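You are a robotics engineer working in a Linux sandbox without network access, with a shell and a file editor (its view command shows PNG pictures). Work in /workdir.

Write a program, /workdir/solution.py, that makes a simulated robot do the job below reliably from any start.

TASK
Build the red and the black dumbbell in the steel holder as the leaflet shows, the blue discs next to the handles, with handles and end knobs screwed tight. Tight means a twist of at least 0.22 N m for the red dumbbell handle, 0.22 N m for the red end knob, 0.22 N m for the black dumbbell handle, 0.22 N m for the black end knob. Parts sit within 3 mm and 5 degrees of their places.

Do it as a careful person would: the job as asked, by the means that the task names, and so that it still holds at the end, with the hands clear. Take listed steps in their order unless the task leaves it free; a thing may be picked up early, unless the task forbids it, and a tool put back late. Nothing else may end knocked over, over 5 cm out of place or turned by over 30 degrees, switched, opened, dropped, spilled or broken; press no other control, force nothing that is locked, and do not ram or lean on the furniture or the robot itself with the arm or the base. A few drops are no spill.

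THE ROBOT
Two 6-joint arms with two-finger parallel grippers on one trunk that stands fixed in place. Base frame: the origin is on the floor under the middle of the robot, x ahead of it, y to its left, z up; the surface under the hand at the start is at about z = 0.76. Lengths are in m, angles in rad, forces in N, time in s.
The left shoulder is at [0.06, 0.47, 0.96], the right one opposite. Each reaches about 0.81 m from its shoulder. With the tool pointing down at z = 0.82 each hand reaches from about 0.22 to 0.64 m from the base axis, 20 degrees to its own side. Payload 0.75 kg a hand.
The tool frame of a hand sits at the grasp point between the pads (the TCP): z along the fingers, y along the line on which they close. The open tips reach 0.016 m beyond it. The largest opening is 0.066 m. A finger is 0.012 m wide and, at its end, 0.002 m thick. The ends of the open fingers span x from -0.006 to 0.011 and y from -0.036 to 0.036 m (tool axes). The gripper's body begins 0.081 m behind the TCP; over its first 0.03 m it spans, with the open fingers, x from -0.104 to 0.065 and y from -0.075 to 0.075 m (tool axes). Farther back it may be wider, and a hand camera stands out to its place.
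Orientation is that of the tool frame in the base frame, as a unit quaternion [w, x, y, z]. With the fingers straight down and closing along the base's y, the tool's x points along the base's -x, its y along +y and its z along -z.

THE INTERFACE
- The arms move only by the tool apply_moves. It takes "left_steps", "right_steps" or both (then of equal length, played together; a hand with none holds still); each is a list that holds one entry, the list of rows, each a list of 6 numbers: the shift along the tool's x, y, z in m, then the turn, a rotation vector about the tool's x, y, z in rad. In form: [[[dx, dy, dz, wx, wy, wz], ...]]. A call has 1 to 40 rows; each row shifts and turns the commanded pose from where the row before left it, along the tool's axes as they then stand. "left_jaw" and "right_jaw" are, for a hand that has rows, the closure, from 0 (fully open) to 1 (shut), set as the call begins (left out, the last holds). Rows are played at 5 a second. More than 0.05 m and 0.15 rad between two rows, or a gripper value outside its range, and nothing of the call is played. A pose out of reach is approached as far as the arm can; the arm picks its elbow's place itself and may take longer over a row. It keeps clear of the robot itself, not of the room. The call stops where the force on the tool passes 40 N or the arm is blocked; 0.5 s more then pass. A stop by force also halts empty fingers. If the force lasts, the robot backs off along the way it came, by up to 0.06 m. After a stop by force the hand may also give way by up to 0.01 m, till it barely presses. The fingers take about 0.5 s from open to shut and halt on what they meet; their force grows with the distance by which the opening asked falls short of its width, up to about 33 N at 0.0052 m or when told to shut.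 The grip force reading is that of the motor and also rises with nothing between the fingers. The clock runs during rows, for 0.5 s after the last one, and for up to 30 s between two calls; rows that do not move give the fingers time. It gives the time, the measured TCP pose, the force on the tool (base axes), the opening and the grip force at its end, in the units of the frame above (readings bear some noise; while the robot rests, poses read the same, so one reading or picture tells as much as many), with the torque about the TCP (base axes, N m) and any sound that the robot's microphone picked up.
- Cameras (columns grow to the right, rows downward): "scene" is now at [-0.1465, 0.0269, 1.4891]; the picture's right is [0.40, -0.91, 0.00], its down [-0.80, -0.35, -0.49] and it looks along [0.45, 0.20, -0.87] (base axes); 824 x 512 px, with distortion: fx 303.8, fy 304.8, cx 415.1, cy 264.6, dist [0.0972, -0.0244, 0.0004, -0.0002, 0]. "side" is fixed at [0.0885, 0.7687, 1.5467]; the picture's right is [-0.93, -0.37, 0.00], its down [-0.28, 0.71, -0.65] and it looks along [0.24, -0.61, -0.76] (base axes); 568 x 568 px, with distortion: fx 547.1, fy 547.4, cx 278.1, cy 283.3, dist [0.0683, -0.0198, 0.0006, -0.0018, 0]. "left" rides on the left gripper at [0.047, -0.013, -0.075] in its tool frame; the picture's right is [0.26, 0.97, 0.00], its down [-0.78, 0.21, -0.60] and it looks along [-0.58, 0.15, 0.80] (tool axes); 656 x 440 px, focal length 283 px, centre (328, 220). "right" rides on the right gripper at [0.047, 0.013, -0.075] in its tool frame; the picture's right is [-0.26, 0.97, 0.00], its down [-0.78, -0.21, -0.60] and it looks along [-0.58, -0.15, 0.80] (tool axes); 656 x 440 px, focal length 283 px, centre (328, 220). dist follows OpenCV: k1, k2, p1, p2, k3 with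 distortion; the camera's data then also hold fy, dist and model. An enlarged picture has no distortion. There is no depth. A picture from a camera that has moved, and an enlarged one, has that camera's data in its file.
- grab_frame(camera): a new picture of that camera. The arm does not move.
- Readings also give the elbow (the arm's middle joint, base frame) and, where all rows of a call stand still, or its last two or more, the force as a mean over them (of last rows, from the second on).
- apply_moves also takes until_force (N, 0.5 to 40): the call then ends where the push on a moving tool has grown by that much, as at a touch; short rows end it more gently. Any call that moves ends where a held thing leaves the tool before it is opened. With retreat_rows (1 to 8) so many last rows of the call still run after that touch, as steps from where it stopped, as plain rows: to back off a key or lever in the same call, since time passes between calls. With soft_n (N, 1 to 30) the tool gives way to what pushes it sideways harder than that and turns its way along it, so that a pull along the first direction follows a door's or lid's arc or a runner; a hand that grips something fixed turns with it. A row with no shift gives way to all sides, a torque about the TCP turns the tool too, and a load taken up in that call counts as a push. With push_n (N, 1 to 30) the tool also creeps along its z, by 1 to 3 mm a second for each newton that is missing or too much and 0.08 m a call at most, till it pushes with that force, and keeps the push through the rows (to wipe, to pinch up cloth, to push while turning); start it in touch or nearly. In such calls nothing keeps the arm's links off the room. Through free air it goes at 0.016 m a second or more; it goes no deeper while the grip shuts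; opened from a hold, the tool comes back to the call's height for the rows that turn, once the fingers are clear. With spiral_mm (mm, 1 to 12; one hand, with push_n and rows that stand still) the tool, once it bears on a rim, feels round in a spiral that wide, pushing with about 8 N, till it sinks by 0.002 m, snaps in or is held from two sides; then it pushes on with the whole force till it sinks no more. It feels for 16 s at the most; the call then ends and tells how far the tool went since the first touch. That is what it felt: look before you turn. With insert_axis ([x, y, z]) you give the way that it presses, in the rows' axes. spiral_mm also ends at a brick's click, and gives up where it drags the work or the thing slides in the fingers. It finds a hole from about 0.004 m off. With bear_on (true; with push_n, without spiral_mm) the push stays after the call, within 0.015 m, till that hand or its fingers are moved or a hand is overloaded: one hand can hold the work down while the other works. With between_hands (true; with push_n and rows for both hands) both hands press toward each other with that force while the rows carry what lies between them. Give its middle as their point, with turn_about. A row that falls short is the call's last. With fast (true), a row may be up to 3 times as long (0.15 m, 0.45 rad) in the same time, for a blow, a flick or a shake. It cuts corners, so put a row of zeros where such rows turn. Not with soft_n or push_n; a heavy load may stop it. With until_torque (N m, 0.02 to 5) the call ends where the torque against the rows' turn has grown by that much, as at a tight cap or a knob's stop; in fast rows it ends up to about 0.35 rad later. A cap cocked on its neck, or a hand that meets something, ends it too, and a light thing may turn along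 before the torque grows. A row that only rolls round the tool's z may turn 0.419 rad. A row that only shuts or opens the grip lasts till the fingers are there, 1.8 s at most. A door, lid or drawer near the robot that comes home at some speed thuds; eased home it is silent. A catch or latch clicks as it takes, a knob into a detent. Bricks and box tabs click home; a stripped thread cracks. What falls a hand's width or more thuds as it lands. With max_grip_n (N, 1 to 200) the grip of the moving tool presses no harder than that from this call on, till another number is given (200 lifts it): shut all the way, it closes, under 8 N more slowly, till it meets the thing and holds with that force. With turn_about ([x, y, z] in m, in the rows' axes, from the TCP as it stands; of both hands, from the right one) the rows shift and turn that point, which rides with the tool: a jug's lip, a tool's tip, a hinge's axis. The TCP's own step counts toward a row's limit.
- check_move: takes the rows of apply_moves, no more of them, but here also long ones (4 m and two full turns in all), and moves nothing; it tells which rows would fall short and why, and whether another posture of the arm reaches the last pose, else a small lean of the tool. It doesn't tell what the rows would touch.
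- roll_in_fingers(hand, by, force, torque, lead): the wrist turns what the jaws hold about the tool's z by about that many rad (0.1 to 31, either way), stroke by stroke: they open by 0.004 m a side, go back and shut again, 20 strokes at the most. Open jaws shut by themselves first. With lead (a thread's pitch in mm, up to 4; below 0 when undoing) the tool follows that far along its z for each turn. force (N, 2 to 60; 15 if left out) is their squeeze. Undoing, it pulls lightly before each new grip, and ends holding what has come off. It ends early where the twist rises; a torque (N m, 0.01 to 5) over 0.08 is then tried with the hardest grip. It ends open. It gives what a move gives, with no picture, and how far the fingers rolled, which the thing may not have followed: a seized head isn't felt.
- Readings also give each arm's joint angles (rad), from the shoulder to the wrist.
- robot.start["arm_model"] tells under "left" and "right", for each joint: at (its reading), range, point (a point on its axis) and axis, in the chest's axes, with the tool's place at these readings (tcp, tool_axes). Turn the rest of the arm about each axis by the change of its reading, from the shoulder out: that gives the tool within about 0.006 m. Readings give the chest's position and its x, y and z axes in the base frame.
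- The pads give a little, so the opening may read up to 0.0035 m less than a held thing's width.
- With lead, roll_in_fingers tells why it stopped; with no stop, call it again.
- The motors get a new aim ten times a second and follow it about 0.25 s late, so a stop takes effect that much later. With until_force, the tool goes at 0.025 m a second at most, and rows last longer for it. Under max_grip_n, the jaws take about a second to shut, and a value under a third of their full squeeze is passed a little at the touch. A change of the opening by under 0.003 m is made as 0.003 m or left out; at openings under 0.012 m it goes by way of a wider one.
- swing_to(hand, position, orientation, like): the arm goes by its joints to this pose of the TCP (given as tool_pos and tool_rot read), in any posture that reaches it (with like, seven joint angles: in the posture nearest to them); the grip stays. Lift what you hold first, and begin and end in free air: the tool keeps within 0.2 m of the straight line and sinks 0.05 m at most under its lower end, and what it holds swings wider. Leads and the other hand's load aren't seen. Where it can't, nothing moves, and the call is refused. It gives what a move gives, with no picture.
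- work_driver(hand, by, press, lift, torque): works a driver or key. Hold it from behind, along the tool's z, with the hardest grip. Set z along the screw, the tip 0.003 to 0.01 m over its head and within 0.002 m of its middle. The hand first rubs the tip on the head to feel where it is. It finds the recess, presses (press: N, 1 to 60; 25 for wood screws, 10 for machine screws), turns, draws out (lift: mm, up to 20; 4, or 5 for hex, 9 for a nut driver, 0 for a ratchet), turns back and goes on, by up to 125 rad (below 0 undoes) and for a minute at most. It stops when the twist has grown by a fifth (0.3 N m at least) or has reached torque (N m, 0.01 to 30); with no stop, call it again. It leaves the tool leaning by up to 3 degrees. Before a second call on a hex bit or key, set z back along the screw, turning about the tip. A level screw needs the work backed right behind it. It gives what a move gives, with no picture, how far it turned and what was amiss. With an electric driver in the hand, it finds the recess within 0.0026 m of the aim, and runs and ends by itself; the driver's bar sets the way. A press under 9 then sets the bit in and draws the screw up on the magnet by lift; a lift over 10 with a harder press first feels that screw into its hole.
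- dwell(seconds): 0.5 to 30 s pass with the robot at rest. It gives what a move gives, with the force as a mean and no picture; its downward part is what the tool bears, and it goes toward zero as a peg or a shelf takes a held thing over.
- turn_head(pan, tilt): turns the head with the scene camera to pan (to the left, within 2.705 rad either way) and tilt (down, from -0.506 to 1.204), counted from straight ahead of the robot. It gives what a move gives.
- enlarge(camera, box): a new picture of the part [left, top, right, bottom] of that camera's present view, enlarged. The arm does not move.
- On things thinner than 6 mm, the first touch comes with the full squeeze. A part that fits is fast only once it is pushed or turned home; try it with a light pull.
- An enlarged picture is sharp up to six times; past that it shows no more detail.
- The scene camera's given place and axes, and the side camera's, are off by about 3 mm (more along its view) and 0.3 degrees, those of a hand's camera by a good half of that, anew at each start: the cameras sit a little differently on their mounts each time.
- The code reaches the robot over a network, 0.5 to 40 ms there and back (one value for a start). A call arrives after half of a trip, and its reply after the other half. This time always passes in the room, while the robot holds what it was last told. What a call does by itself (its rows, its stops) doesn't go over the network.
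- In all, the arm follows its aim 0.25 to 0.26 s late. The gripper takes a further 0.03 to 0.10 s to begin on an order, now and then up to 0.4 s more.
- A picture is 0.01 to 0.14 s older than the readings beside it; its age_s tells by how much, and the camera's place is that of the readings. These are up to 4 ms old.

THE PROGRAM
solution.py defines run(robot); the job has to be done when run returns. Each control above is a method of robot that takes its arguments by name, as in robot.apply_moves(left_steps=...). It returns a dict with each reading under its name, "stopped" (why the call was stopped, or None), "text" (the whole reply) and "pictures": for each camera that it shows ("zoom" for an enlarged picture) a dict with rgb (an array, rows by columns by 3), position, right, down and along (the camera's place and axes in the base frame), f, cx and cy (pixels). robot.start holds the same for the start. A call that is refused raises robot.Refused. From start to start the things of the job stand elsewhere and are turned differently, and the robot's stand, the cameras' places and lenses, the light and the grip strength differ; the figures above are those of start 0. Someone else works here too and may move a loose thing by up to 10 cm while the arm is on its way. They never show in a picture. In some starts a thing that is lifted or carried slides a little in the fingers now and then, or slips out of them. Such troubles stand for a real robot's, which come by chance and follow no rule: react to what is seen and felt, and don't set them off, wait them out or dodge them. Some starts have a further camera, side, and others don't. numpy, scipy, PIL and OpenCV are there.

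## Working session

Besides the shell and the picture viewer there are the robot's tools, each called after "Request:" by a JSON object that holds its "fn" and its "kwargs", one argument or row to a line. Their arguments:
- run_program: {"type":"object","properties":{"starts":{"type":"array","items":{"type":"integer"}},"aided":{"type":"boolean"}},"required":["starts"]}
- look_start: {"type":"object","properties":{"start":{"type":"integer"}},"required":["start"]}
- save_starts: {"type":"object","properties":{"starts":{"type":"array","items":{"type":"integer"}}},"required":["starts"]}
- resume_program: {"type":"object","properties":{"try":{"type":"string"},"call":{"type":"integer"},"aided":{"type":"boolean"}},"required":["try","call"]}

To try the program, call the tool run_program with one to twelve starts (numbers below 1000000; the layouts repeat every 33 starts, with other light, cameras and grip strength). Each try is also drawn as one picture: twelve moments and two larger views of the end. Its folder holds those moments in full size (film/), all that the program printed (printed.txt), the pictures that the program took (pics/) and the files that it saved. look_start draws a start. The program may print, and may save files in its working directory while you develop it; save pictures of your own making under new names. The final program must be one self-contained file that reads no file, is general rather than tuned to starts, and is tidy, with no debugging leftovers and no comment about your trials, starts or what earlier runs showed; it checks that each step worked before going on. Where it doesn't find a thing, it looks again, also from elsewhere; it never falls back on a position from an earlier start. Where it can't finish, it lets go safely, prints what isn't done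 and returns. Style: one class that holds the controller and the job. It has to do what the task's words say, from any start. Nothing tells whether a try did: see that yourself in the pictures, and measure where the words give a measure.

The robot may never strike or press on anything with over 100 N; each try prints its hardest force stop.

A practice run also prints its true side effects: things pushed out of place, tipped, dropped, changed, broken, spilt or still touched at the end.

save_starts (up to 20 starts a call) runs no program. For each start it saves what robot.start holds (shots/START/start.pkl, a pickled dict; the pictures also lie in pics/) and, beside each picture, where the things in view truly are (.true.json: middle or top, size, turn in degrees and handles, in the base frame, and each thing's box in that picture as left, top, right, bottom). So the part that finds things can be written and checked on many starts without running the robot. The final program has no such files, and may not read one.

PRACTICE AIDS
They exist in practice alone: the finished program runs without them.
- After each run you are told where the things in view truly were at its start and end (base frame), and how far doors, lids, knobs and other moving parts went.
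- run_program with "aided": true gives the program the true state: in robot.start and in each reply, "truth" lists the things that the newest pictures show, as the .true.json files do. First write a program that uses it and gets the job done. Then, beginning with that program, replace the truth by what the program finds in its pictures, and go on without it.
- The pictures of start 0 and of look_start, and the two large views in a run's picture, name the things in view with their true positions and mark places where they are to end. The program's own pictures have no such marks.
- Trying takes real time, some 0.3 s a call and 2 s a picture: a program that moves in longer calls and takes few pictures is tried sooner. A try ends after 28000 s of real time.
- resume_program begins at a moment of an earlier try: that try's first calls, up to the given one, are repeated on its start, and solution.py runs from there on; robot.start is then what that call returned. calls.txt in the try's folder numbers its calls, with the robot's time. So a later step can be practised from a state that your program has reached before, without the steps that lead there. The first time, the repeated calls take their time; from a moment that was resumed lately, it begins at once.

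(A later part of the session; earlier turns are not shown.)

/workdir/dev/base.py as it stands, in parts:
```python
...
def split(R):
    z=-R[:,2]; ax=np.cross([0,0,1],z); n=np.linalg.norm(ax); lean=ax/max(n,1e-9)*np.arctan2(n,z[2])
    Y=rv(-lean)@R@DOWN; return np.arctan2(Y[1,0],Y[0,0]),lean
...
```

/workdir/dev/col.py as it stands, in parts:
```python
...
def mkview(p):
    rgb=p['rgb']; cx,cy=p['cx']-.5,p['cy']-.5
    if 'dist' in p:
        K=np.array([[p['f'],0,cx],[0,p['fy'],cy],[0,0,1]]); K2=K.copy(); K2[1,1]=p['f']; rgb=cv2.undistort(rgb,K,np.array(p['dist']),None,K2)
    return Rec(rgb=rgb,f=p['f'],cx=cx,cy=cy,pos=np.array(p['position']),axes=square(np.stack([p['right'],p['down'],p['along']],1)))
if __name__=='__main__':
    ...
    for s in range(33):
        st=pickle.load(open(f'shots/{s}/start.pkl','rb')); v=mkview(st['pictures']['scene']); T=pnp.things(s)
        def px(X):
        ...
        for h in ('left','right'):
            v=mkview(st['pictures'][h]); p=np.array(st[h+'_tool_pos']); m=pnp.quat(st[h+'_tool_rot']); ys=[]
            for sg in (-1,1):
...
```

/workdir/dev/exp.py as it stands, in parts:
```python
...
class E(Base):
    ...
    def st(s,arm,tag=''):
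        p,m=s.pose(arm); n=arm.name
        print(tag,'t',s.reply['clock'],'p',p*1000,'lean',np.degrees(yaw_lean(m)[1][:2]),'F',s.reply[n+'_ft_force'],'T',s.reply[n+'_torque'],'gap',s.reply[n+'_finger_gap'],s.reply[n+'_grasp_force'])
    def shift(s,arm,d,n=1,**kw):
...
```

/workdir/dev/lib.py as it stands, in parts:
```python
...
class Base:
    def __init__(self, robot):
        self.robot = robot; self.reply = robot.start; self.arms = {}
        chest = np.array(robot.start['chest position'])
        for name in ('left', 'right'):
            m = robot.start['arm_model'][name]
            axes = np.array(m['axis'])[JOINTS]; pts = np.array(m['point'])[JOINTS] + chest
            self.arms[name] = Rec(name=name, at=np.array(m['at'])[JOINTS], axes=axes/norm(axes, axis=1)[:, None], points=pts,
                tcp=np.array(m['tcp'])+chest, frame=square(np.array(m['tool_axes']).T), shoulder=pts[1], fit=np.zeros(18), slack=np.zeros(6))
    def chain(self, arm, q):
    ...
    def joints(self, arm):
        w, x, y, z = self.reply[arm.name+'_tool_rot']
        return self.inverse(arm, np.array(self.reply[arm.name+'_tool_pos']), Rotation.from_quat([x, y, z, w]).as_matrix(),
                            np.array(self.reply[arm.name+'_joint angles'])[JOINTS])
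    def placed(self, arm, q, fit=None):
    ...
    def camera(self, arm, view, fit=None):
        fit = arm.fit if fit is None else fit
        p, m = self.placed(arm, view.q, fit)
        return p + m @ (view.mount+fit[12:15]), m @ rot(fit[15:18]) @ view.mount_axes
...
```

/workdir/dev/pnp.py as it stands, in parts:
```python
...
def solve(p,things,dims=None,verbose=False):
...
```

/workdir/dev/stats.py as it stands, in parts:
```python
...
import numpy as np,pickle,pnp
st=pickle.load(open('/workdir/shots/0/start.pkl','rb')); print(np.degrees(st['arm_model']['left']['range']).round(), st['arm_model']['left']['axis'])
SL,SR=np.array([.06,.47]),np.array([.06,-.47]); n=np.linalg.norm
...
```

View /workdir/dev/m1.png

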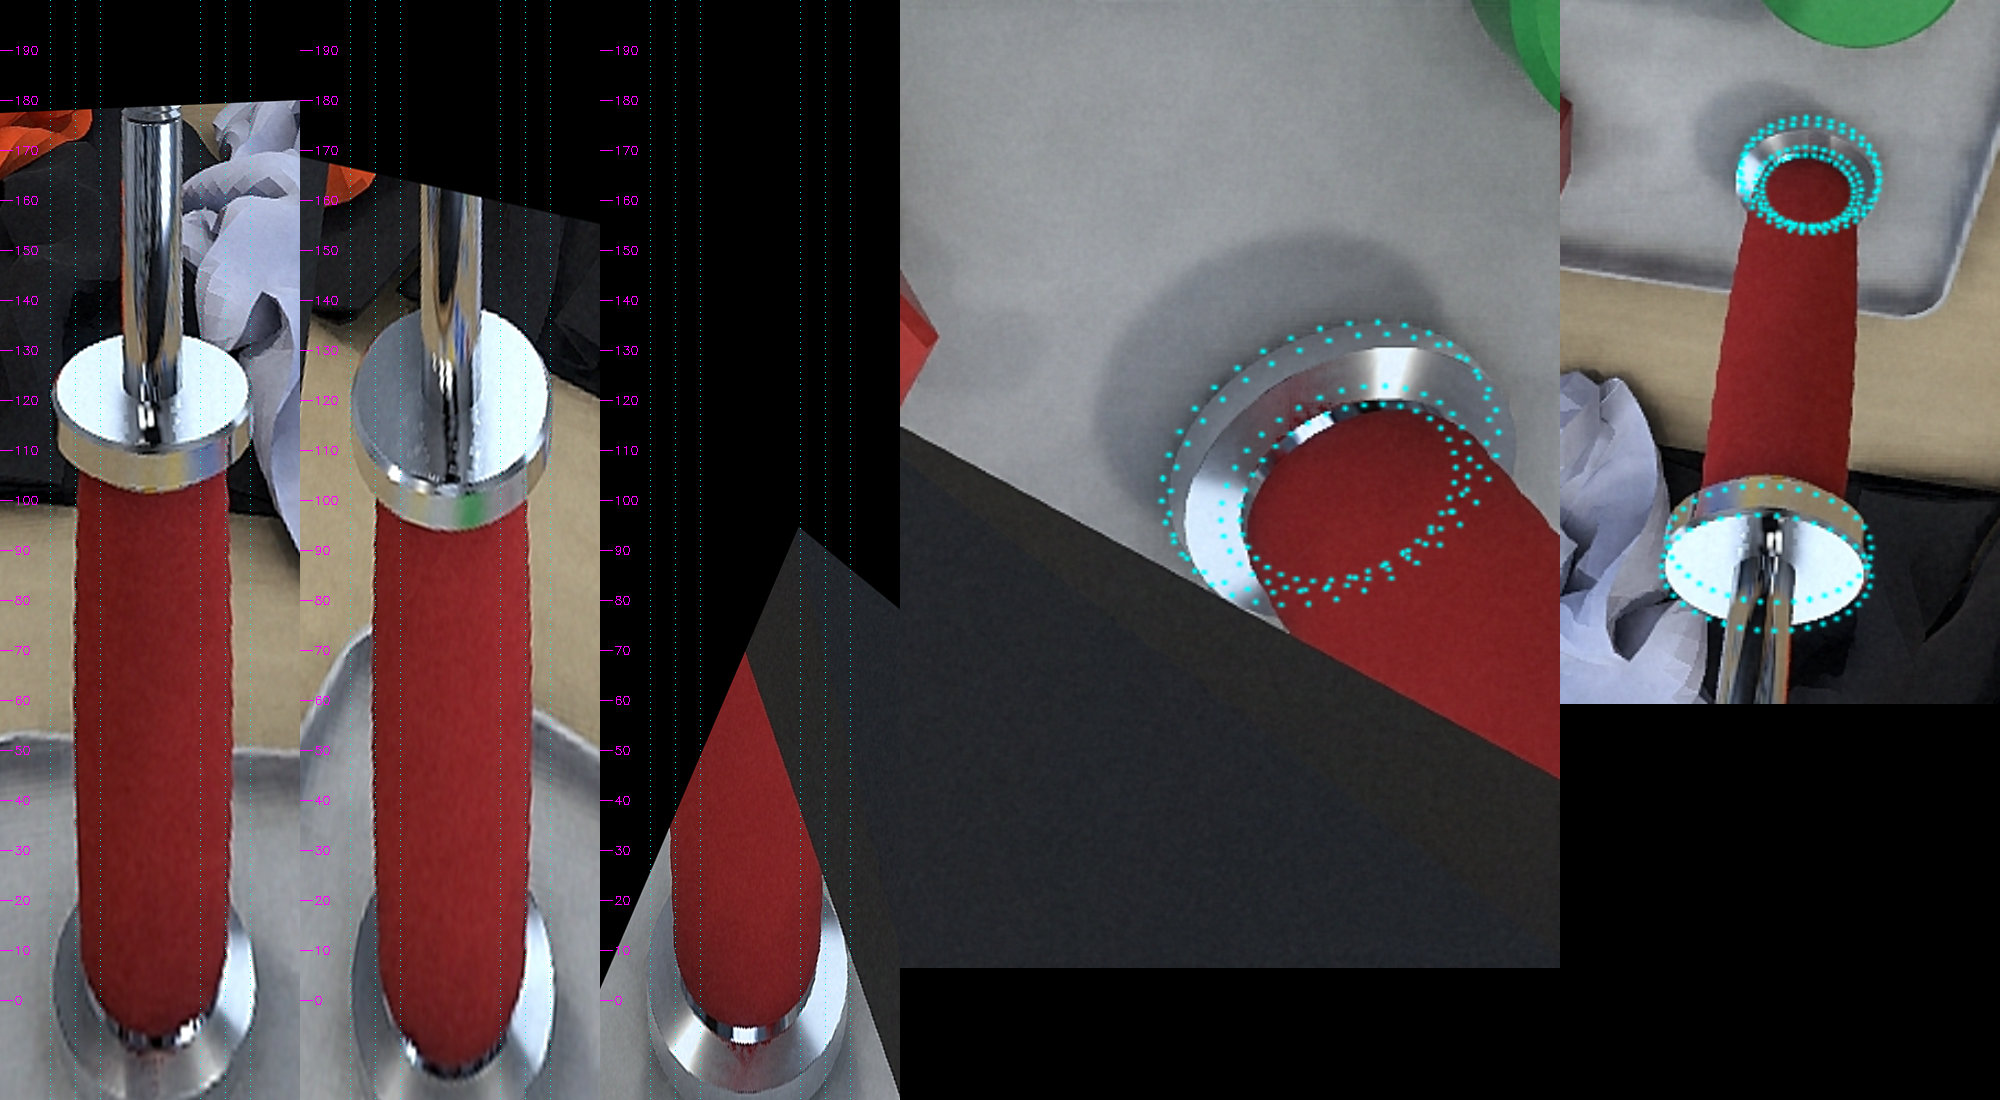

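```bash
cd /workdir; cat > dev/main.py <<'EOF'
"""Builds the red and the black dumbbell in the steel holder, in the order of the leaflet.

The head camera finds the parts. Each arm is then calibrated from its own camera's views of the
discs, and every grip and every fit is aimed by that camera. Parts that the arm next to the holder
cannot reach are set down for it by the other arm.
"""
from types import SimpleNamespace as Record

import cv2
import numpy as np
from numpy.linalg import norm
from scipy.optimize import least_squares
from scipy.spatial.transform import Rotation


def rot(vector):
    return cv2.Rodrigues(np.asarray(vector, float))[0]


def rotvec(matrix):
    return Rotation.from_matrix(matrix).as_rotvec()


def wrap(angle, period=2 * np.pi):
    return (angle + period / 2) % period - period / 2


def orthonormal(matrix):
    left, _, right = np.linalg.svd(matrix)
    return left @ right


def turn_between(start, end):
    """The shortest turn from one unit vector to another, as a rotation vector."""
    axis = np.cross(start, end)
    return axis / max(norm(axis), 1e-9) * np.arctan2(norm(axis), start @ end)


def tool_frame(yaw, lean=0.0):
    """The tool pointing down, turned by yaw, its tips leaning in the direction of yaw."""
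    return rot(UP * yaw) @ DOWN @ rot([0, -lean, 0])


def yaw_and_tilt(frame):
    tilt = turn_between(UP, -frame[:, 2])
    level = rot(-tilt) @ frame @ DOWN
    return np.arctan2(level[1, 0], level[0, 0]), tilt


def lathe(profile, sides=48):
    """Points on rings of (radius, height) round the z axis."""
    angles = (np.arange(sides) + 0.5) * 2 * np.pi / sides
    return np.vstack([np.c_[r * np.cos(angles), r * np.sin(angles), np.full(sides, z)] for r, z in profile])


def puck(radius, height, sides=48, chamfer=0.0015):
    profile = np.array([(radius - chamfer, 0), (radius, chamfer),
                        (radius, height - chamfer), (radius - chamfer, height)])
    return lathe(profile / [np.cos(np.pi / sides), 1], sides)


def corners(low, high):
    return np.stack(np.meshgrid(*zip(low, high)), -1).reshape(-1, 3)


def project(view, points):
    seen = (points - view.pos) @ view.axes
    return view.centre + view.f * seen[..., :2] / np.maximum(seen[..., 2:], 0.005)


def sample(image, pixels):
    pixels = pixels.astype(np.float32)
    return cv2.remap(image, pixels[..., 0], pixels[..., 1], cv2.INTER_LINEAR)


UP = np.array([0.0, 0.0, 1.0])
DOWN = np.diag([-1.0, 1.0, -1.0])

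# Heights and sizes in metres. A part's origin is the middle of its underside.
TABLE, TRAY, SOCKET_FLOOR, SOCKET_RIM = 0.760, 0.764, 0.7725, 0.781
SOCKET_OFFSET, HEX_FLATS, THREAD_PITCH = 0.058, 0.042, 0.002
DISCS = ('yellow', 'green', 'blue')
LEAFLET = ('end', 'yellow', 'green', 'blue', 'handle', 'blue', 'green', 'yellow', 'knob')
# body: the coloured piece; rings: further edges; shoulder: where the next part comes to lie;
# pinch and width: where and how wide it is gripped.
KINDS = dict(
    yellow=Record(body=puck(0.024, 0.015), rings=[lathe([(0.0077, 0.015)], 24)], radius=0.024,
                  shoulder=0.015, height=0.015, pinch=0.010, width=0.048, mass=0.2),
    green=Record(body=puck(0.027, 0.018), rings=[lathe([(0.0077, 0.018)], 24)], radius=0.027,
                 shoulder=0.018, height=0.018, pinch=0.010, width=0.054, mass=0.3),
    blue=Record(body=puck(0.029, 0.020), rings=[lathe([(0.0077, 0.020)], 24)], radius=0.029,
                shoulder=0.020, height=0.020, pinch=0.010, width=0.058, mass=0.4),
    knob=Record(body=puck(HEX_FLATS / 2, 0.022, 6), rings=[], radius=0.024,
                shoulder=0.022, height=0.022, pinch=0.011, width=HEX_FLATS, mass=0.22),
    end=Record(body=puck(HEX_FLATS / 2, 0.021, 6), rings=[], radius=0.024,
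               shoulder=0.021, height=0.089, pinch=0.076, width=0.012, mass=0.3),
    handle=Record(body=lathe([(0.014, 0.013), (0.0152, 0.03), (0.016, 0.062), (0.0152, 0.094), (0.014, 0.11)], 24),
                  rings=[lathe([(0.02, 0.007)]), lathe([(0.0195, 0.122)])], radius=0.020,
                  shoulder=0.123, height=0.191, pinch=0.136, width=0.012, mass=0.45))
HOLDER = Record(body=corners((-0.105, -0.05, 0.001), (0.105, 0.05, 0.0095)), pinch=0.0,
                rings=[lathe([(0.0338, SOCKET_RIM - TABLE)], 6) + [side * SOCKET_OFFSET, 0, 0] for side in (-1, 1)])
ROD_TIP = Record(body=None, rings=[lathe([(0.0048, 0)], 32), lathe([(0.006, -0.0015)], 32)], pinch=0.0)

# The arm: its moving joints, how far friction lets each lag, and the stiffness of each (N m / rad).
JOINTS = [0, 1, 3, 4, 5, 6]
DEADBAND = np.radians([0.2, 0.38, 0.42, 0.12, 0.17, 0.32])
STIFFNESS = np.array([80.0, 80.0, 80.0, 40.0, 20.0, 15.0])
BACK_OFF = np.radians([0.8, -1.5, -1.5, 0.6, 3.0, 1.0])
UPPER_ARM, FOREARM, HAND, REACH, ROLL_RANGE = 0.3058, 0.300, 0.1997, 0.592, np.radians(165)
PINCH = np.array([0.0015, 0.0, 0.008])
GRIPPER = [((-0.104, -0.075, -0.16), (0.065, 0.075, -0.081)), ((0.025, -0.035, -0.11), (0.07, 0.035, -0.058)),
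           ((-0.015, -0.06, -0.081), (0.025, 0.06, -0.03)), ((-0.006, -0.042, -0.03), (0.015, 0.042, 0.016))]
# Expected size of the calibration's terms: joint offsets, shift and tilt of the arm's base,
# shift and tilt of its camera.
FIT_SPREAD = np.repeat([0.05, 0.05, 0.006, 0.006, 0.002, 0.003], 3)
TIGHT = 0.40


class DumbbellBuilder:
    def __init__(self, robot):
        self.robot, self.reply = robot, robot.start
        self.arms = {name: self.new_arm(name) for name in ('left', 'right')}
        self.parts, self.holder, self.spots = [], None, []
        self.towers = {colour: Record(colour=colour, parts=[], side=0, tip=None) for colour in ('red', 'black')}

    # ---------------------------------------------------------------- arm model

    def new_arm(self, name):
        model, chest = self.reply['arm_model'][name], np.array(self.reply['chest position'])
        axes, points = np.array(model['axis'])[JOINTS], np.array(model['point'])[JOINTS] + chest
        arm = Record(name=name, at=np.array(model['at'])[JOINTS], axes=axes / norm(axes, axis=1)[:, None],
                     points=points, shoulder=points[1], tcp=np.array(model['tcp']) + chest,
                     frame=orthonormal(np.array(model['tool_axes']).T), fit=np.zeros(18),
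                     lead=np.zeros(6), bias=np.zeros(6), held=None, parked=False)
        arm.aim = self.joints(arm)
        return arm

    def chain(self, arm, q):
        """The TCP's place and axes, and the Jacobian, at these joint angles."""
        turn, shift, axes, points = np.eye(3), np.zeros(3), [], []
        for axis, point, angle in zip(arm.axes, arm.points, q - arm.at):
            axes.append(turn @ axis)
            points.append(turn @ point + shift)
            step = rot(axis * angle)
            shift, turn = shift + turn @ (point - step @ point), turn @ step
        pos, axes = turn @ arm.tcp + shift, np.array(axes)
        return pos, turn @ arm.frame, np.vstack([np.cross(axes, pos - np.array(points)).T, axes.T])

    def inverse(self, arm, pos, frame, q):
        for _ in range(40):
            here, axes, jacobian = self.chain(arm, q)
            miss = np.r_[pos - here, rotvec(frame @ axes.T)]
            if norm(miss) < 1e-7:
                return q
            step = np.linalg.solve(jacobian.T @ jacobian + 1e-8 * np.eye(6), jacobian.T @ miss)
            q = q + step * min(1, 0.4 / abs(step).max())
        raise RuntimeError(f'the {arm.name} arm cannot reach {np.round(pos, 3)}')

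    def joints(self, arm):
        w, x, y, z = self.reply[arm.name + '_tool_rot']
        return self.inverse(arm, np.array(self.reply[arm.name + '_tool_pos']),
                            Rotation.from_quat([x, y, z, w]).as_matrix(),
                            np.array(self.reply[arm.name + '_joint angles'])[JOINTS])

    def pose(self, arm, q=None, fit=None):
        """Where the tool truly is when the joints read q."""
        q, fit = self.joints(arm) if q is None else q, arm.fit if fit is None else fit
        pos, frame, _ = self.chain(arm, q + fit[:6])
        tilt = rot(fit[9:12])
        return tilt @ (pos - arm.shoulder) + arm.shoulder + fit[6:9], tilt @ frame

    def joints_for(self, arm, pos, frame, near):
        back = rot(-arm.fit[9:12])
        pos = back @ (pos - arm.shoulder - arm.fit[6:9]) + arm.shoulder
        return self.inverse(arm, pos, back @ frame, near + arm.fit[:6]) - arm.fit[:6]

    def sag(self, arm, q):
        """How far the joints must be led to carry what the hand holds."""
        mass = arm.held.part.shape.mass if arm.held else 0.0
        return self.chain(arm, q)[2][2] * 9.81 * mass / STIFFNESS

    def bearing(self, arm, pos):
        return np.arctan2(pos[..., 1] - arm.shoulder[1], pos[..., 0] - arm.shoulder[0])

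    def overreach(self, arm, pos, frame):
        return norm(pos - HAND * frame[..., 2] - arm.shoulder - arm.fit[6:9], axis=-1) - REACH

    def within_reach(self, arm, points, frames, anchor=np.zeros(3)):
        """Tool poses with the tool's point `anchor` at the points, leant outward as far as reach demands."""
        points, frames = np.reshape(points, (-1, 3)), np.array(frames).reshape(-1, 3, 3)
        bearing = self.bearing(arm, points)
        outward = np.c_[np.sin(bearing), -np.cos(bearing), np.zeros(len(points))]
        for _ in range(8):
            excess = np.clip(self.overreach(arm, points - frames @ anchor, frames), 0, 0.03)
            if excess.max() < 0.0003:
                break
            frames = Rotation.from_rotvec(outward * excess[:, None] / 0.17).as_matrix() @ frames
        return points - frames @ anchor, frames

    # ---------------------------------------------------------------- motion

    def command(self, arm, aims, jaw=None, **options):
        """Leads the joints through the aims, one row each; tells why it stopped, if it did."""
        rows, (pos, frame, _) = [], self.chain(arm, arm.aim)
        for aim in aims:
            end, axes, _ = self.chain(arm, aim)
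            rolls_only = abs(aim - arm.aim)[:5].max() < 1e-6
            count = int(max(norm(end - pos) / 0.045, norm(rotvec(frame.T @ axes)) / (0.4 if rolls_only else 0.14))) + 1
            for q in np.linspace(arm.aim, aim, count + 1)[1:]:
                end, axes, _ = self.chain(arm, q)
                rows.append(np.r_[frame.T @ (end - pos), rotvec(frame.T @ axes)].round(8).tolist())
                pos, frame = end, axes
            arm.aim = aim
        if jaw is not None:
            options[arm.name + '_jaw'] = jaw
        arm.parked = False
        for first in range(0, len(rows), 40):
            self.reply = self.robot.apply_moves(**{arm.name + '_steps': [rows[first:first + 40]]}, **options)
            if self.reply['stopped']:
                arm.aim, arm.lead = self.joints(arm), np.zeros(6)
                break
        if arm.held and self.gap(arm) < arm.held.part.shape.width - 0.007:
            part, arm.held = arm.held.part, None
            part.lost, part.pos = True, np.r_[self.pose(arm)[0][:2], TRAY]
            raise RuntimeError(f'the {part.name} slipped out of the {arm.name} hand')
        if self.reply['stopped'] and 'until_torque' not in options:
            raise RuntimeError(f'the {arm.name} arm was stopped: {self.reply["stopped"]}')
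        return self.reply['stopped']

    def follow(self, arm, poses, **options):
        """Takes the tool through true poses, leading each joint by its friction and its load."""
        q, aims = self.joints(arm), []
        for pos, frame in poses:
            goal = self.joints_for(arm, pos, frame, q)
            arm.lead = np.where(abs(goal - q) > 0.001, np.sign(goal - q) * DEADBAND, arm.lead)
            aims.append(goal + arm.lead + self.sag(arm, goal))
            q = goal
        return self.command(arm, aims + aims[-1:], **options)

    def line(self, arm, start, end, step=0.03):
        """Poses on a straight line; the hand turns the way round that its wrist allows."""
        (pos0, frame0), (pos1, frame1) = start, end
        (yaw0, tilt0), (yaw1, tilt1) = yaw_and_tilt(frame0), yaw_and_tilt(frame1)
        yaw0, yaw1 = (self.bearing(arm, p) + wrap(y - self.bearing(arm, p)) for p, y in ((pos0, yaw0), (pos1, yaw1)))
        count = int(max(norm(pos1 - pos0) / step, np.hypot(yaw1 - yaw0, norm(tilt1 - tilt0)) / 0.12)) + 1
        share = np.linspace(0, 1, count + 1)[1:, None]
        frames = Rotation.from_rotvec(tilt0 + share * (tilt1 - tilt0)) * Rotation.from_rotvec(UP * (yaw0 + share * (yaw1 - yaw0)))
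        return self.within_reach(arm, pos0 + share * (pos1 - pos0), frames.as_matrix() @ DOWN)

    def glide(self, arm, pos, frame, step=0.015):
        self.follow(arm, zip(*self.line(arm, self.pose(arm), (pos, frame), step)))

    def align(self, arm, pos, frame, tolerance):
        """Comes to rest on a pose. The joints stick, so each try runs up to it from the same side."""
        goal = self.joints_for(arm, pos, frame, self.joints(arm))
        lead = -np.sign(BACK_OFF) * DEADBAND
        plain = goal + lead + self.sag(arm, goal)
        aim = plain + arm.bias
        for attempt in range(10):
            self.command(arm, [(arm.aim + aim + BACK_OFF) / 2] + [aim + BACK_OFF * k for k in (1, 1, 0.7, 0.45, 0.25, 0.1, 0, 0)])
            q = self.joints(arm)
            miss = self.pose(arm, q)[0] - pos
            if norm(miss[:2]) < tolerance * (1 + attempt / 10) and abs(miss[2]) < 0.0025:
                break
            aim = aim + (goal - q) * (0.8 if attempt == 0 else 0.5)
        arm.lead = lead
        arm.bias = np.clip((arm.bias + aim + goal - q - plain) / 2, -DEADBAND, DEADBAND)

    def sink(self, arm, depth, step=0.003):
        """Goes straight down from where the arm has come to rest; gives how far it fell short."""
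        q = self.joints(arm)
        (pos, frame), lead = self.pose(arm, q), arm.aim - q
        path = np.linspace(0, depth, int(abs(depth) / step) + 2)[1:]
        aims = [self.joints_for(arm, pos - UP * down, frame, q) + lead for down in path]
        self.command(arm, aims + aims[-1:])
        return self.pose(arm)[0][2] - (pos[2] - depth)

    def gap(self, arm):
        return self.reply[arm.name + '_finger_gap']

    def set_jaw(self, arm, closure):
        for _ in range(3):
            self.command(arm, [arm.aim] * 2, jaw=closure)
            if (self.reply[arm.name + '_grasp_force'] > 15) if closure == 1 else (self.gap(arm) > 0.066 * (1 - closure) - 0.003):
                break

    # ---------------------------------------------------------------- room to move

    def obstacles(self, ignore=()):
        """Rows of x, y, z and radius for all that stands tall, and for the things behind the work."""
        rows = []
        for part in self.parts:
            if part.hand is None and not any(part is other for other in ignore):
                shape = part.shape
                for top, radius in ((shape.shoulder, shape.radius), (shape.height, 0.006)):
                    rows += [[*(part.pos + part.frame[:, 2] * h), radius] for h in np.arange(top, 0, -0.025)]
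        rows = [row for row in rows if row[2] > TRAY + 0.03]
        back = max(spot[0] for spot in self.spots) + 0.11
        rows += [[back + 0.4 * (z - TABLE), y, z, 0.01] for z in (0.86, 0.89, 0.92, 0.95, 0.98)
                 for y in self.holder.pos[1] + np.arange(-0.24, 0.25, 0.04)]
        return np.array(rows)

    def clearance(self, arm, positions, frames, obstacles):
        """For each tool pose, the least distance of gripper, load and forearm from the obstacles."""
        points, radii = obstacles[:, :3], obstacles[:, 3]
        local = (points - positions[:, None]) @ frames
        boxes = [(low, high, 0.0) for low, high in GRIPPER]
        if arm.held:
            shape, held = arm.held.part.shape, arm.held
            for h in np.arange(0, shape.shoulder, 0.025):
                foot = held.pos + held.frame[:, 2] * h
                boxes.append((foot - 0.025 * UP, foot, shape.radius))
        least = np.full(len(positions), np.inf)
        for low, high, rounding in boxes:
            outside = np.maximum(np.array(low) - local, local - high)
            sideways = np.hypot(*np.maximum(outside[..., :2], 0).transpose(2, 0, 1)) + np.minimum(outside[..., :2].max(-1), 0)
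            least = np.minimum(least, np.maximum(sideways - radii - rounding, outside[..., 2]).min(1))
        wrist = positions - HAND * frames[..., 2]
        span = norm(wrist - arm.shoulder, axis=1)[:, None]
        along = (wrist - arm.shoulder) / span
        upward = UP - along * along[:, 2:]
        rise = np.sqrt(np.maximum(UPPER_ARM * FOREARM - span ** 2 / 4, 0))
        forearm = along * span / 2 - upward / norm(upward, axis=1)[:, None] * rise
        offset = points - (wrist - forearm)[:, None]
        share = np.clip(offset @ forearm[..., None] / FOREARM ** 2, 0, 1)
        return np.minimum(least, (norm(offset - share * forearm[:, None], axis=2) - radii - 0.04).min(1))

    def travel(self, arm, pos, frame):
        """Moves from one pose in free air to another, over or round whatever stands between them."""
        start, axes = self.pose(arm)
        obstacles = self.obstacles()
        hang = max(arm.held.pos[2] if arm.held else 0, 0.016)
        across = np.cross(UP, pos - start) / max(norm((pos - start)[:2]), 1e-6)
        best = (np.inf, None)
        for height in np.arange(TRAY + 0.05 + hang, 1.12 + hang / 2, 0.03):
            first, last = (np.r_[p[:2], max(p[2], height)] for p in (start, pos))
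            climb = first[2] - start[2] + last[2] - pos[2]
            for swerve in (0, 0.06, -0.06, 0.12, -0.12, 0.18, -0.18):
                if climb + abs(swerve) > best[0]:
                    continue
                points, frames = self.line(arm, (first, axes), (last, frame), 0.03 / (1 + 8 * abs(swerve)))
                bow = np.sin(np.linspace(0, np.pi, len(points) + 1)[1:, None]) * across * swerve
                points, frames = self.within_reach(arm, points + bow, frames)
                reach = norm((points - arm.shoulder)[:, :2], axis=1)
                room = self.clearance(arm, points, frames, obstacles)
                cost = (climb + abs(swerve) + 20 * np.maximum(0.03 - room, 0).max() + 4 * np.maximum(0.03 - room, 0).mean()
                        + 20 * max(0.2 - reach.min(), 0) + 2 * max(0.85 + frames[:, 2, 2].max(), 0))
                if cost < best[0]:
                    best = (cost, first, last, list(zip(points, frames)))
        _, first, last, poses = best
        rise = list(zip(*self.line(arm, (start, axes), (first, axes), 0.02)))
        descent = list(zip(*self.line(arm, (last, frame), (pos, frame), 0.02)))
        self.follow(arm, rise + poses + descent)
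        q = self.joints(arm)
        rest = q + self.sag(arm, q)
        arm.aim = rest + np.clip(arm.aim - rest, -2.5 * DEADBAND, 2.5 * DEADBAND)

    def park(self, arm):
        if not arm.parked:
            pos = arm.shoulder + [0.24, 0.13 * np.sign(arm.shoulder[1]), 0.14]
            if self.parts:
                self.travel(arm, pos, tool_frame(0))
            else:
                start, axes = self.pose(arm)
                self.glide(arm, np.r_[start[:2], max(start[2], pos[2])], axes, 0.03)
                self.glide(arm, pos, tool_frame(0), 0.04)
            arm.parked = True

    def posture(self, arm, point, rise, lean, ignore, yaws=None):
        """The cost and yaw of the best way to hold the tool with its pinch at a point and up to `rise` above."""
        bearing = self.bearing(arm, point)
        rolls = np.radians(np.arange(-150, 151, 15)) if yaws is None else wrap(np.array(yaws) - bearing)
        rolls = rolls[abs(rolls) < ROLL_RANGE]
        frames = np.array([tool_frame(bearing + roll, lean) for roll in rolls])
        obstacles, cost = self.obstacles(ignore), 0.1 * abs(rolls) + 3 * abs(lean)
        for height in (0, rise):
            positions = point + UP * height - frames @ PINCH
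            excess = self.overreach(arm, positions, frames)
            cost = cost + 2000 * np.maximum(excess, 0) + 10 * np.maximum(excess + 0.02, 0)
            cost = cost + 1500 * np.maximum(0.03 - self.clearance(arm, positions, frames, obstacles), 0) ** 2
        return cost.min(), bearing + rolls[cost.argmin()]

    # ---------------------------------------------------------------- seeing

    def look(self, camera, around=None, width=None):
        """A picture with its camera; enlarged to `width` pixels round a pixel if these are given."""
        if around is None:
            picture = self.robot.grab_frame(camera=camera)['pictures'][camera]
        else:
            full = np.array(self.robot.start['pictures'][camera]['rgb'].shape[1::-1])
            size = np.round(full * min(width / full[0], 1))
            corner = np.clip(np.round(around - size / 2), 0, full - size)
            box = [int(v) for v in (*corner, *(corner + size))]
            picture = self.robot.enlarge(camera=camera, box=box)['pictures']['zoom']
        view = self.new_view(picture)
        if camera in self.arms:
            arm = self.arms[camera]
            view.q, view.gap = self.joints(arm), self.gap(arm)
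            pos, frame, _ = self.chain(arm, view.q)
            view.mount = frame.T @ (view.pos - pos), frame.T @ view.axes
            fingers = [np.vstack([corners((-0.002, 0, 0.016), (0.008, 0.003, 0.016)), corners((-0.012, 0, -0.04), (0.027, 0.025, -0.04))])
                       * [1, side, 1] + [0, side * view.gap / 2, 0] for side in (-1, 1)]
            for finger in fingers:
                self.hide(self.on_tool(arm, view), finger)
            view = self.in_room(arm, view)
        return view

    def new_view(self, picture):
        rgb = picture['rgb']
        smooth = cv2.GaussianBlur(rgb, (0, 0), 0.7)
        hue, saturation, value = cv2.cvtColor(smooth, cv2.COLOR_RGB2HSV).astype(int).transpose(2, 0, 1)
        light = np.percentile(value, 80)
        wood = (hue > 11) & (hue < 27) & (saturation > 45) & (saturation < 125) & (value > 0.5 * light)
        warmth = (smooth[..., 0] - smooth[..., 2].astype(float)) / (smooth.sum(2) + 1)
        wood_warmth, wood_saturation = (np.median(warmth[wood]), np.median(saturation[wood])) if wood.mean() > 0.05 else (0.12, 85)
        masks = dict(yellow=(hue > 17) & (hue < 36) & (saturation > wood_saturation + 55) & (value > 55),
                     green=(hue > 48) & (hue < 85) & (saturation > 85) & (value > 30),
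                     blue=(hue > 100) & (hue < 122) & (saturation > 105) & (value > 45),
                     red=((hue < 7) | (hue > 168)) & (saturation > 105) & (value > 35),
                     black=(value < 0.56 * light) & (saturation < 90),
                     steel=(warmth < wood_warmth - 0.06) & (saturation < 90))
        return Record(image=rgb.astype(np.float32), masks={k: m.astype(np.float32) for k, m in masks.items()},
                      clear=np.ones(rgb.shape[:2], np.float32), f=picture['f'], pos=np.array(picture['position']),
                      centre=np.array([picture['cx'], picture['cy']]) - 0.5,
                      axes=orthonormal(np.stack([picture['right'], picture['down'], picture['along']], 1)))

    def on_tool(self, arm, view, fit=None):
        """A hand camera's view in the tool's frame."""
        fit = arm.fit if fit is None else fit
        return Record(**{**vars(view), 'pos': view.mount[0] + fit[12:15], 'axes': rot(fit[15:18]) @ view.mount[1]})

    def in_room(self, arm, view, fit=None):
        """A hand camera's view in the base frame."""
        view, (pos, frame) = self.on_tool(arm, view, fit), self.pose(arm, view.q, fit)
        view.pos, view.axes = pos + frame @ view.pos, frame @ view.axes
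        return view

    def hide(self, view, points):
        """Marks the part of a picture that a convex thing covers."""
        cv2.fillConvexPoly(view.clear, cv2.convexHull(project(view, points).astype(np.int32)), 0.0)

    def search(self, view, body, colour, places, frames):
        """Scores a body at many places: its colour should fill its outline and stop there.

        Gives (score, place, frame) for the best places that lie apart."""
        mask, found = view.masks[colour], []
        angles = np.arange(16) * np.pi / 8
        for frame in frames:
            points = body @ frame.T
            middles = project(view, places + points.mean(0))
            near = np.flatnonzero(sample(cv2.blur(mask, (9, 9)), middles[None])[0] > 0.25) if len(places) < 32000 else []
            if len(near) == 0:
                continue
            pixels = project(view, places[near, None] + points)
            extreme = (pixels @ np.array([np.cos(angles), np.sin(angles)])).argmax(1)
            vertices = np.take_along_axis(pixels, extreme[..., None], 1)
            sides = np.roll(vertices, -1, 1) - vertices
            lengths = norm(sides, axis=2) + 1e-9
            margin = 0.005 * view.f / norm(places[near] - view.pos, axis=1)[:, None, None]
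            outward = sides[..., ::-1] * [1, -1] / lengths[..., None] * margin
            score = 0
            for share in (1 / 6, 1 / 2, 5 / 6):
                rim = vertices + sides * share
                score = score + (sample(mask, rim - outward * 0.6) + sample(mask, rim - outward * 1.6)
                                 - sample(mask, rim + outward * 0.6) - sample(mask, rim + outward * 1.6)) / 6
            score = (score * lengths).sum(1) / lengths.sum(1)
            found += [(s, place, frame) for s, place in zip(score, places[near]) if s > 0.3]
        peaks = []
        for peak in sorted(found, key=lambda f: -f[0]):
            if all(norm(peak[1] - other[1]) > 0.03 for other in peaks):
                peaks.append(peak)
        return peaks

    def edges(self, view, pixels, normals, reach, colour):
        """Seeks the edge along each normal; with a colour, only where that colour ends."""
        steps = np.arange(-np.ceil(reach) - 3, np.ceil(reach) + 3.1, 0.5)
        lines = pixels[:, None] + normals[:, None] * steps[:, None]
        profile = sample(view.image, lines)
        if colour not in (None, 'black'):
            profile -= profile.mean(2, keepdims=True)
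        strength = norm(profile[:, 7:-5] - profile[:, 5:-7], axis=2)
        valid = strength > 3
        if colour:
            inside = sample(view.masks[colour], lines) > 0.5
            valid &= inside[:, 1:-11] & ~inside[:, 11:-1]
        best, row = np.clip((strength * valid).argmax(1), 1, strength.shape[1] - 2), np.arange(len(pixels))
        before, peak, after = strength[row, best - 1], strength[row, best], strength[row, best + 1]
        offset = steps[6:-6][best] + np.clip((before - after) / (before - 2 * peak + after - 1e-6) / 4, -0.5, 0.5)
        visible = (sample(view.clear, lines) > 0.5).all(1)
        return pixels + normals * offset[:, None], valid[row, best] & visible, visible

    def contour(self, view, points, pos, frame, count, is_ring):
        """Evenly spread points on a ring or on a body's outline, with their outward normals in the picture."""
        pixels = project(view, points @ frame.T + pos)
        first = np.arange(len(points)) if is_ring else cv2.convexHull(pixels.astype(np.float32), returnPoints=False)[:, 0]
        second = np.roll(first, -1)
        sides = pixels[second] - pixels[first]
        lengths = norm(sides, axis=1) + 1e-9
        normals = sides[:, ::-1] * [1, -1] / lengths[:, None]
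        normals *= np.sign(((pixels[first] - pixels.mean(0)) * normals).sum(1))[:, None]
        ends = np.cumsum(lengths)
        marks = (np.arange(count) + 0.5) / count * ends[-1]
        side = np.searchsorted(ends, marks)
        share = ((ends[side] - marks) / lengths[side])[:, None]
        return points[first[side]] * share + points[second[side]] * (1 - share), normals[side]

    def track(self, view, shape, colour, pos, frame, spread, reach):
        """Fits a shape to the edges within `reach` of it. `spread` tells how far it may shift and turn.

        The support of the result is the share of its visible outline that lies on an edge."""
        pivot, change = UP * shape.pinch, np.zeros(6)
        scale = view.f / max(((pos + frame @ pivot) - view.pos) @ view.axes[:, 2], 0.03)

        def moved(change):
            turned = rot(change[3:] * spread[3:]) @ frame
            return pos + frame @ pivot + change[:3] * spread[:3] - turned @ pivot, turned

        def misses(change):
            place, turned = moved(change)
            return ((project(view, points @ turned.T + place) - pixels) * normals).sum(1)

        for distance in (reach, reach * 0.6, reach * 0.3, 0.001, 0.0005):
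            place, turned = moved(change)
            curves = [] if shape.body is None else [(shape.body, 96, colour)]
            if distance <= 0.001 or shape.body is None:
                curves += [(ring, 36, None) for ring in shape.rings]
            matches, in_sight = [], 0
            for curve, count, hue in curves:
                points, normals = self.contour(view, curve, place, turned, count, hue is None)
                pixels, good, visible = self.edges(view, project(view, points @ turned.T + place), normals,
                                                   max(min(distance, reach) * scale, 1.5), hue)
                matches.append((points[good], pixels[good], normals[good]))
                in_sight += visible.sum()
            points, pixels, normals = (np.vstack(column) for column in zip(*matches))
            if len(points) < 16:
                return Record(pos=pos, frame=frame, support=0.0)
            softness = max(0.6, distance * scale / 6)
            change = least_squares(lambda c: np.r_[np.arcsinh(misses(c) / softness), c], change, loss='soft_l1', max_nfev=15).x
        close = abs(misses(change)) < max(1.0, 0.0003 * scale)
        place, turned = moved(change)
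        return Record(pos=place, frame=turned, support=close.sum() / max(in_sight, 40),
                      points=points[close], pixels=pixels[close], normals=normals[close])

    # ---------------------------------------------------------------- survey and calibration

    def overview(self, attempt=0):
        """The head camera's picture of the work, with both arms out of the way."""
        for arm in self.arms.values():
            self.park(arm)
        self.reply = self.robot.turn_head(pan=0.05 + 0.2 * np.sin(2 * attempt), tilt=0.9)
        picture = self.robot.grab_frame(camera='scene')['pictures']['scene']
        return self.look('scene', project(self.new_view(picture), np.array([0.42, 0.04, TABLE])), 420 + 60 * attempt)

    def table_grid(self, z, step):
        x, y = np.meshgrid(np.arange(0.23, 0.62, step), np.arange(-0.6, 0.7, step))
        return np.c_[x.ravel(), y.ravel(), np.full(x.size, z)]

    def spot_holder(self, view):
        frames = [rot(UP * yaw) for yaw in np.radians(np.arange(0, 180, 7.5))]
        fits = [self.track(view, HOLDER, 'steel', place, frame, np.array([0.01, 0.01, 1e-4, 1e-4, 1e-4, 0.1]), 0.008)
                for _, place, frame in self.search(view, HOLDER.body, 'steel', self.table_grid(TABLE, 0.007), frames)[:4]]
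        return max((fit for fit in fits if fit.support > 0.45), key=lambda fit: fit.support, default=None)

    def spot(self, view, kind, colour):
        """All that looks like a standing part of this kind and colour, the likeliest first."""
        shape, found = KINDS[kind], []
        for score, place, frame in self.search(view, shape.body[::3] if len(shape.body) > 24 else shape.body, colour,
                                               self.table_grid(TRAY, 0.0041), [np.eye(3)])[:10]:
            fits = [self.track(view, shape, colour, place, rot(UP * yaw), np.array([0.005, 0.005, 1e-4, 1e-4, 1e-4, 0.3]), 0.005)
                    for yaw in ((0, np.pi / 6) if kind in ('end', 'knob') else (0,))]
            fit = max(fits, key=lambda fit: fit.support)
            fit.score = (score + fit.support) / 2
            if fit.score > 0.55:
                found.append(fit)
        return sorted(found, key=lambda fit: -fit.score)

    def rod_contrast(self, view, pos):
        """How much stands out over a hexagon: an end has a rod there, a knob has nothing."""
        across = np.cross(UP, pos - view.pos)
        points = pos + UP * np.linspace(0.03, 0.085, 20)[:, None, None] + np.linspace(-0.008, 0.008, 13)[:, None] * across / norm(across)
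        return abs(np.diff(sample(view.image, project(view, points)), axis=1)).mean()

    def identify(self, view):
        """Names the eighteen parts in an overview; gives nothing unless all are seen."""
        parts, middles = [], {}

        def add(kind, colour, owner, fit):
            name = f'{kind} disc of the {owner} dumbbell' if kind in DISCS else f'{colour} {kind}'
            parts.append(Record(name=name, kind=kind, shape=KINDS[kind], colour=colour, owner=owner, pos=fit.pos,
                                frame=fit.frame, hand=None, lost=False, mounted=False))

        discs = {colour: self.spot(view, colour, colour)[:4] for colour in DISCS}
        if any(len(fits) < 4 for fits in discs.values()):
            return []
        for colour in self.towers:
            handles, hexagons = ([fit for fit in self.spot(view, kind, colour)
                                  if min(norm(fit.pos - disc.pos) for fits in discs.values() for disc in fits) < 0.2]
                                 for kind in ('handle', 'knob'))
            if len(handles) < 1 or len(hexagons) < 2:
                return []
            knob, end = sorted(hexagons[:2], key=lambda fit: self.rod_contrast(view, fit.pos))
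            for kind, fit in (('end', end), ('handle', handles[0]), ('knob', knob)):
                add(kind, colour, colour, fit)
            middles[colour] = (end.pos + handles[0].pos + knob.pos) / 3
        for colour, fits in discs.items():
            fits.sort(key=lambda fit: fit.pos @ (middles['black'] - middles['red']))
            for owner, fit in zip(('red', 'red', 'black', 'black'), fits):
                add(colour, colour, owner, fit)
        return parts

    def survey(self):
        for attempt in range(4):
            view = self.overview(attempt)
            self.holder = self.spot_holder(view)
            self.parts = self.identify(view) if self.holder else []
            if self.parts:
                self.spots = [part.pos.copy() for part in self.parts]
                return
        raise RuntimeError('the holder and the eighteen parts were not all found')

    def sight_discs(self, arm, view, discs):
        """Finds the discs in a hand camera's picture, which may point some degrees off."""
        view, blobs = self.in_room(arm, view), []
        for colour in DISCS:
            _, _, stats, centres = cv2.connectedComponentsWithStats(view.masks[colour].astype(np.uint8))
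            blobs += [(colour, centre) for stat, centre in zip(stats[1:], centres[1:]) if 200 < stat[4] < 9000]
        discs = [disc for disc in discs if (disc.pos - view.pos) @ view.axes[:, 2] > 0.08]
        pairs = [(disc, centre, centre - project(view, disc.pos + UP * disc.shape.height / 2))
                 for disc in discs for colour, centre in blobs if colour == disc.colour]
        pairs = [pair for pair in pairs if norm(pair[2]) < 65]
        groups = [[other for other in pairs if norm(other[2] - pair[2]) < 16] for pair in pairs]
        group = max(groups, key=len, default=[])
        if len(group) < 3:
            return []
        points, centres = np.array([d.pos + UP * d.shape.height / 2 for d, _, _ in group]), np.array([c for _, c, _ in group])

        def shifted(change):
            return Record(**{**vars(view), 'pos': view.pos + change[:3] * 0.006, 'axes': rot(change[3:] * 0.05) @ view.axes})

        view = shifted(least_squares(lambda c: np.r_[(project(shifted(c), points) - centres).ravel() / 2, c], np.zeros(6), loss='soft_l1').x)
        fits = [(disc, self.track(view, disc.shape, disc.colour, disc.pos, np.eye(3), np.array([0.005, 0.005, 0.004, 1e-4, 1e-4, 1e-4]), 0.007))
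                for disc in discs if sample(view.clear, project(view, disc.pos)[None, None]).item() > 0.5]
        return [(disc, fit) for disc, fit in fits if fit.support > 0.6 and len(fit.points) > 60]

    def sight_fingertips(self, arm, view):
        """The inner edges of the fingertips in a picture; they tell where the camera sits on the tool."""
        seen, matches = self.on_tool(arm, view), []
        seen.clear = np.ones_like(seen.clear)
        for side in (-1, 1):
            points = np.array([[x, side * (view.gap / 2 - 0.0002), 0.016] for x in np.linspace(0, 0.006, 5)])
            pixels = project(seen, points)
            along = (pixels[-1] - pixels[0]) / norm(pixels[-1] - pixels[0])
            normals = np.tile(side * along[::-1] * [1, -1], (len(points), 1))
            pixels, good, _ = self.edges(seen, pixels, normals, 12, 'black')
            matches.append((points[good], pixels[good], normals[good]))
        return [np.vstack(column) for column in zip(*matches)]

    def adjust(self, arm, sightings, discs):
        """Fits the arm's errors and the discs' places to all the edges that its camera has seen."""
        places = np.array([disc.pos for disc in discs])
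        index = {id(disc): i for i, disc in enumerate(discs)}

        def misses(x):
            fit, shifts = x[:18] * FIT_SPREAD, np.c_[x[18:].reshape(-1, 2) * 0.002, np.zeros(len(discs))]
            rows = []
            for view, seen, (points, pixels, normals) in sightings:
                rows.append(((project(self.on_tool(arm, view, fit), points) - pixels) * normals).sum(1))
                view = self.in_room(arm, view, fit)
                for disc, match in seen:
                    at = match.points[::4] + places[index[id(disc)]] + shifts[index[id(disc)]]
                    rows.append(((project(view, at) - match.pixels[::4]) * match.normals[::4]).sum(1))
            return np.r_[np.concatenate(rows) / 0.7, x]

        result = least_squares(misses, np.r_[arm.fit / FIT_SPREAD, np.zeros(2 * len(discs))], loss='soft_l1', max_nfev=25)
        arm.fit = result.x[:18] * FIT_SPREAD
        return np.median(abs(result.fun)) * 0.7, places[:, :2] + result.x[18:].reshape(-1, 2) * 0.002

    def calibrate(self, arm):
        """Looks at the discs from several postures and learns where the tool truly is."""
        discs = [part for part in self.parts if part.kind in DISCS and not part.mounted]
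        own = np.mean([d.pos for d in discs if d.owner == self.tray_of(arm)], axis=0)
        shared = min((d.pos for d in discs), key=lambda p: max(norm(p - a.shoulder) for a in self.arms.values()))
        middle = self.holder.pos if arm is self.builder() else (own + shared) / 2
        stations = [(own, 1.04, 0, 0), (own, 1.06, 1.7, 0.2), (own, 1.03, -1.9, -0.2), (middle, 1.08, -1.5, 0),
                    (shared, 0.93, -2.6, 0), (shared, 0.90, -0.9, 0), (shared, 0.95, 0.9, 0), (middle, 1.05, 1.6, 0),
                    ((own + middle) / 2, 1.03, 2.7, 0), (own - [0.06, 0, 0], 0.90, 2.6, 0)]
        sightings = []
        for place, z, roll, lean in stations:
            pos = np.r_[place[:2], z]
            frame = tool_frame(self.bearing(arm, pos) + roll, lean)
            if self.clearance(arm, pos[None], frame[None], self.obstacles())[0] < 0.03:
                pos[2] = 1.04
            self.travel(arm, pos, frame)
            self.command(arm, [arm.aim] * 2)
            view = self.look(arm.name)
            sightings.append((view, self.sight_discs(arm, view, discs), self.sight_fingertips(arm, view)))
            if len(sightings) in (1, 3):
                self.adjust(arm, sightings, discs)
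        for _ in range(2):
            error, places = self.adjust(arm, sightings, discs)
            sightings = [(view, self.sight_discs(arm, view, discs), tips) for view, _, tips in sightings]
        if error > 0.6 or sum(len(seen) > 0 for _, seen, _ in sightings) < 5:
            raise RuntimeError(f'the {arm.name} arm could not be calibrated')
        return error, places, sightings

    def builder(self):
        """The arm next to the holder."""
        return min(self.arms.values(), key=lambda arm: norm(self.holder.pos - arm.shoulder))

    def tray_of(self, arm):
        return min((p for p in self.parts if p.kind == 'handle'), key=lambda p: norm(p.pos - arm.shoulder)).owner
EOF
cat > dev/wrap.py <<'EOF'
import sys,pickle,os,time; sys.path.insert(0,'/workdir/dev')
from main import *
np.set_printoptions(precision=2,suppress=True,linewidth=220)
class Spy:
    """records calls, pictures and truth"""
    def __init__(s,robot): s.r=robot; s.start=robot.start; s.Refused=robot.Refused; s.truth=robot.start.get('truth'); s.n=0; s.pic=None
    def __getattr__(s,k):
        def f(**kw):
            r=getattr(s.r,k)(**kw); s.n+=1
            if r.get('pictures'):
                s.pic=list(r['pictures'].values())[0]
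                if r.get('truth'): s.truth=r['truth']
            if r.get('stopped') or 'short' in r['text'] or 'sound' in r['text'] or 'heard' in r['text']:
                print('   >>',s.n,[l for l in r['text'].split('\n') if not l.startswith(('left_','right_','chest','head','clock','left joints','right joints'))])
            return r
        return f
class Dev(DumbbellBuilder):
    def __init__(s,robot):
        s.log=[]; s.moves=[]; s.tag=''; super().__init__(Spy(robot))
    def look(s,camera,*a,**k):
        v=super().look(camera,*a,**k); pic=dict(s.robot.pic); pic['rgb']=cv2.imencode('.png',pic['rgb'])[1]
        s.log.append(dict(tag=sys._getframe(1).f_code.co_name,cam=camera,n=s.robot.n,pic=pic,view={k:x for k,x in vars(v).items() if k not in('image','masks','clear')},truth=s.robot.truth,tracks=[])); return v
    def track(s,view,shape,colour,pos,frame,spread,reach):
        r=super().track(view,shape,colour,pos,frame,spread,reach)
        if s.log: s.log[-1]['tracks'].append(dict(vpos=view.pos,vaxes=view.axes,shape=shape,colour=colour,pos=pos,frame=frame,spread=spread,reach=reach,out=r))
        return r
    def command(s,arm,aims,*a,**k):
        try: return super().command(arm,aims,*a,**k)
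        finally:
            r=s.reply; n=arm.name; s.moves.append(dict(n=s.robot.n,by=sys._getframe(1).f_code.co_name,arm=n,aim=arm.aim,q=s.joints(arm),J=s.chain(arm,s.joints(arm))[2],F=np.r_[r[n+'_ft_force'],r[n+'_torque']],held=arm.held.part.kind if arm.held else None,t=r['clock'],gap=s.gap(arm)))
    def save(s): pickle.dump(dict(log=s.log,moves=s.moves),open('log.pkl','wb'))
    def true(s,pos,name=''):
        T=[t for t in s.robot.truth or [] if name in t['name']]
        return min(T,key=lambda t:norm(np.array(t['centre'])-pos),default=None)
EOF
cat > solution.py <<'EOF'
import sys; sys.path.insert(0,'/workdir/dev')
from wrap import *
def run(robot):
    b=Dev(robot)
    try:
        t=time.process_time(); b.survey(); print('survey',time.process_time()-t)
        T=b.robot.truth
        for p in b.parts:
            t=b.true(p.pos+UP*p.shape.height/2); print(p.name,p.pos*1000,(p.pos-t['centre'])[:2]*1000,t['name'])
        print(b.holder.pos*1000,np.degrees(rotvec(b.holder.frame)),b.holder.support)
        for arm in b.arms.values():
            t=time.process_time(); err,places,S=b.calibrate(arm); print(arm.name,err,[len(s[1]) for s in S],[len(s[2][0]) for s in S],time.process_time()-t)
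            print(np.degrees(arm.fit[:6]),arm.fit[6:9]*1000,np.degrees(arm.fit[9:12]),arm.fit[12:15]*1000,np.degrees(arm.fit[15:]))
            b.park(arm)
    finally: b.save()
EOF
```

```text
(no output)
```

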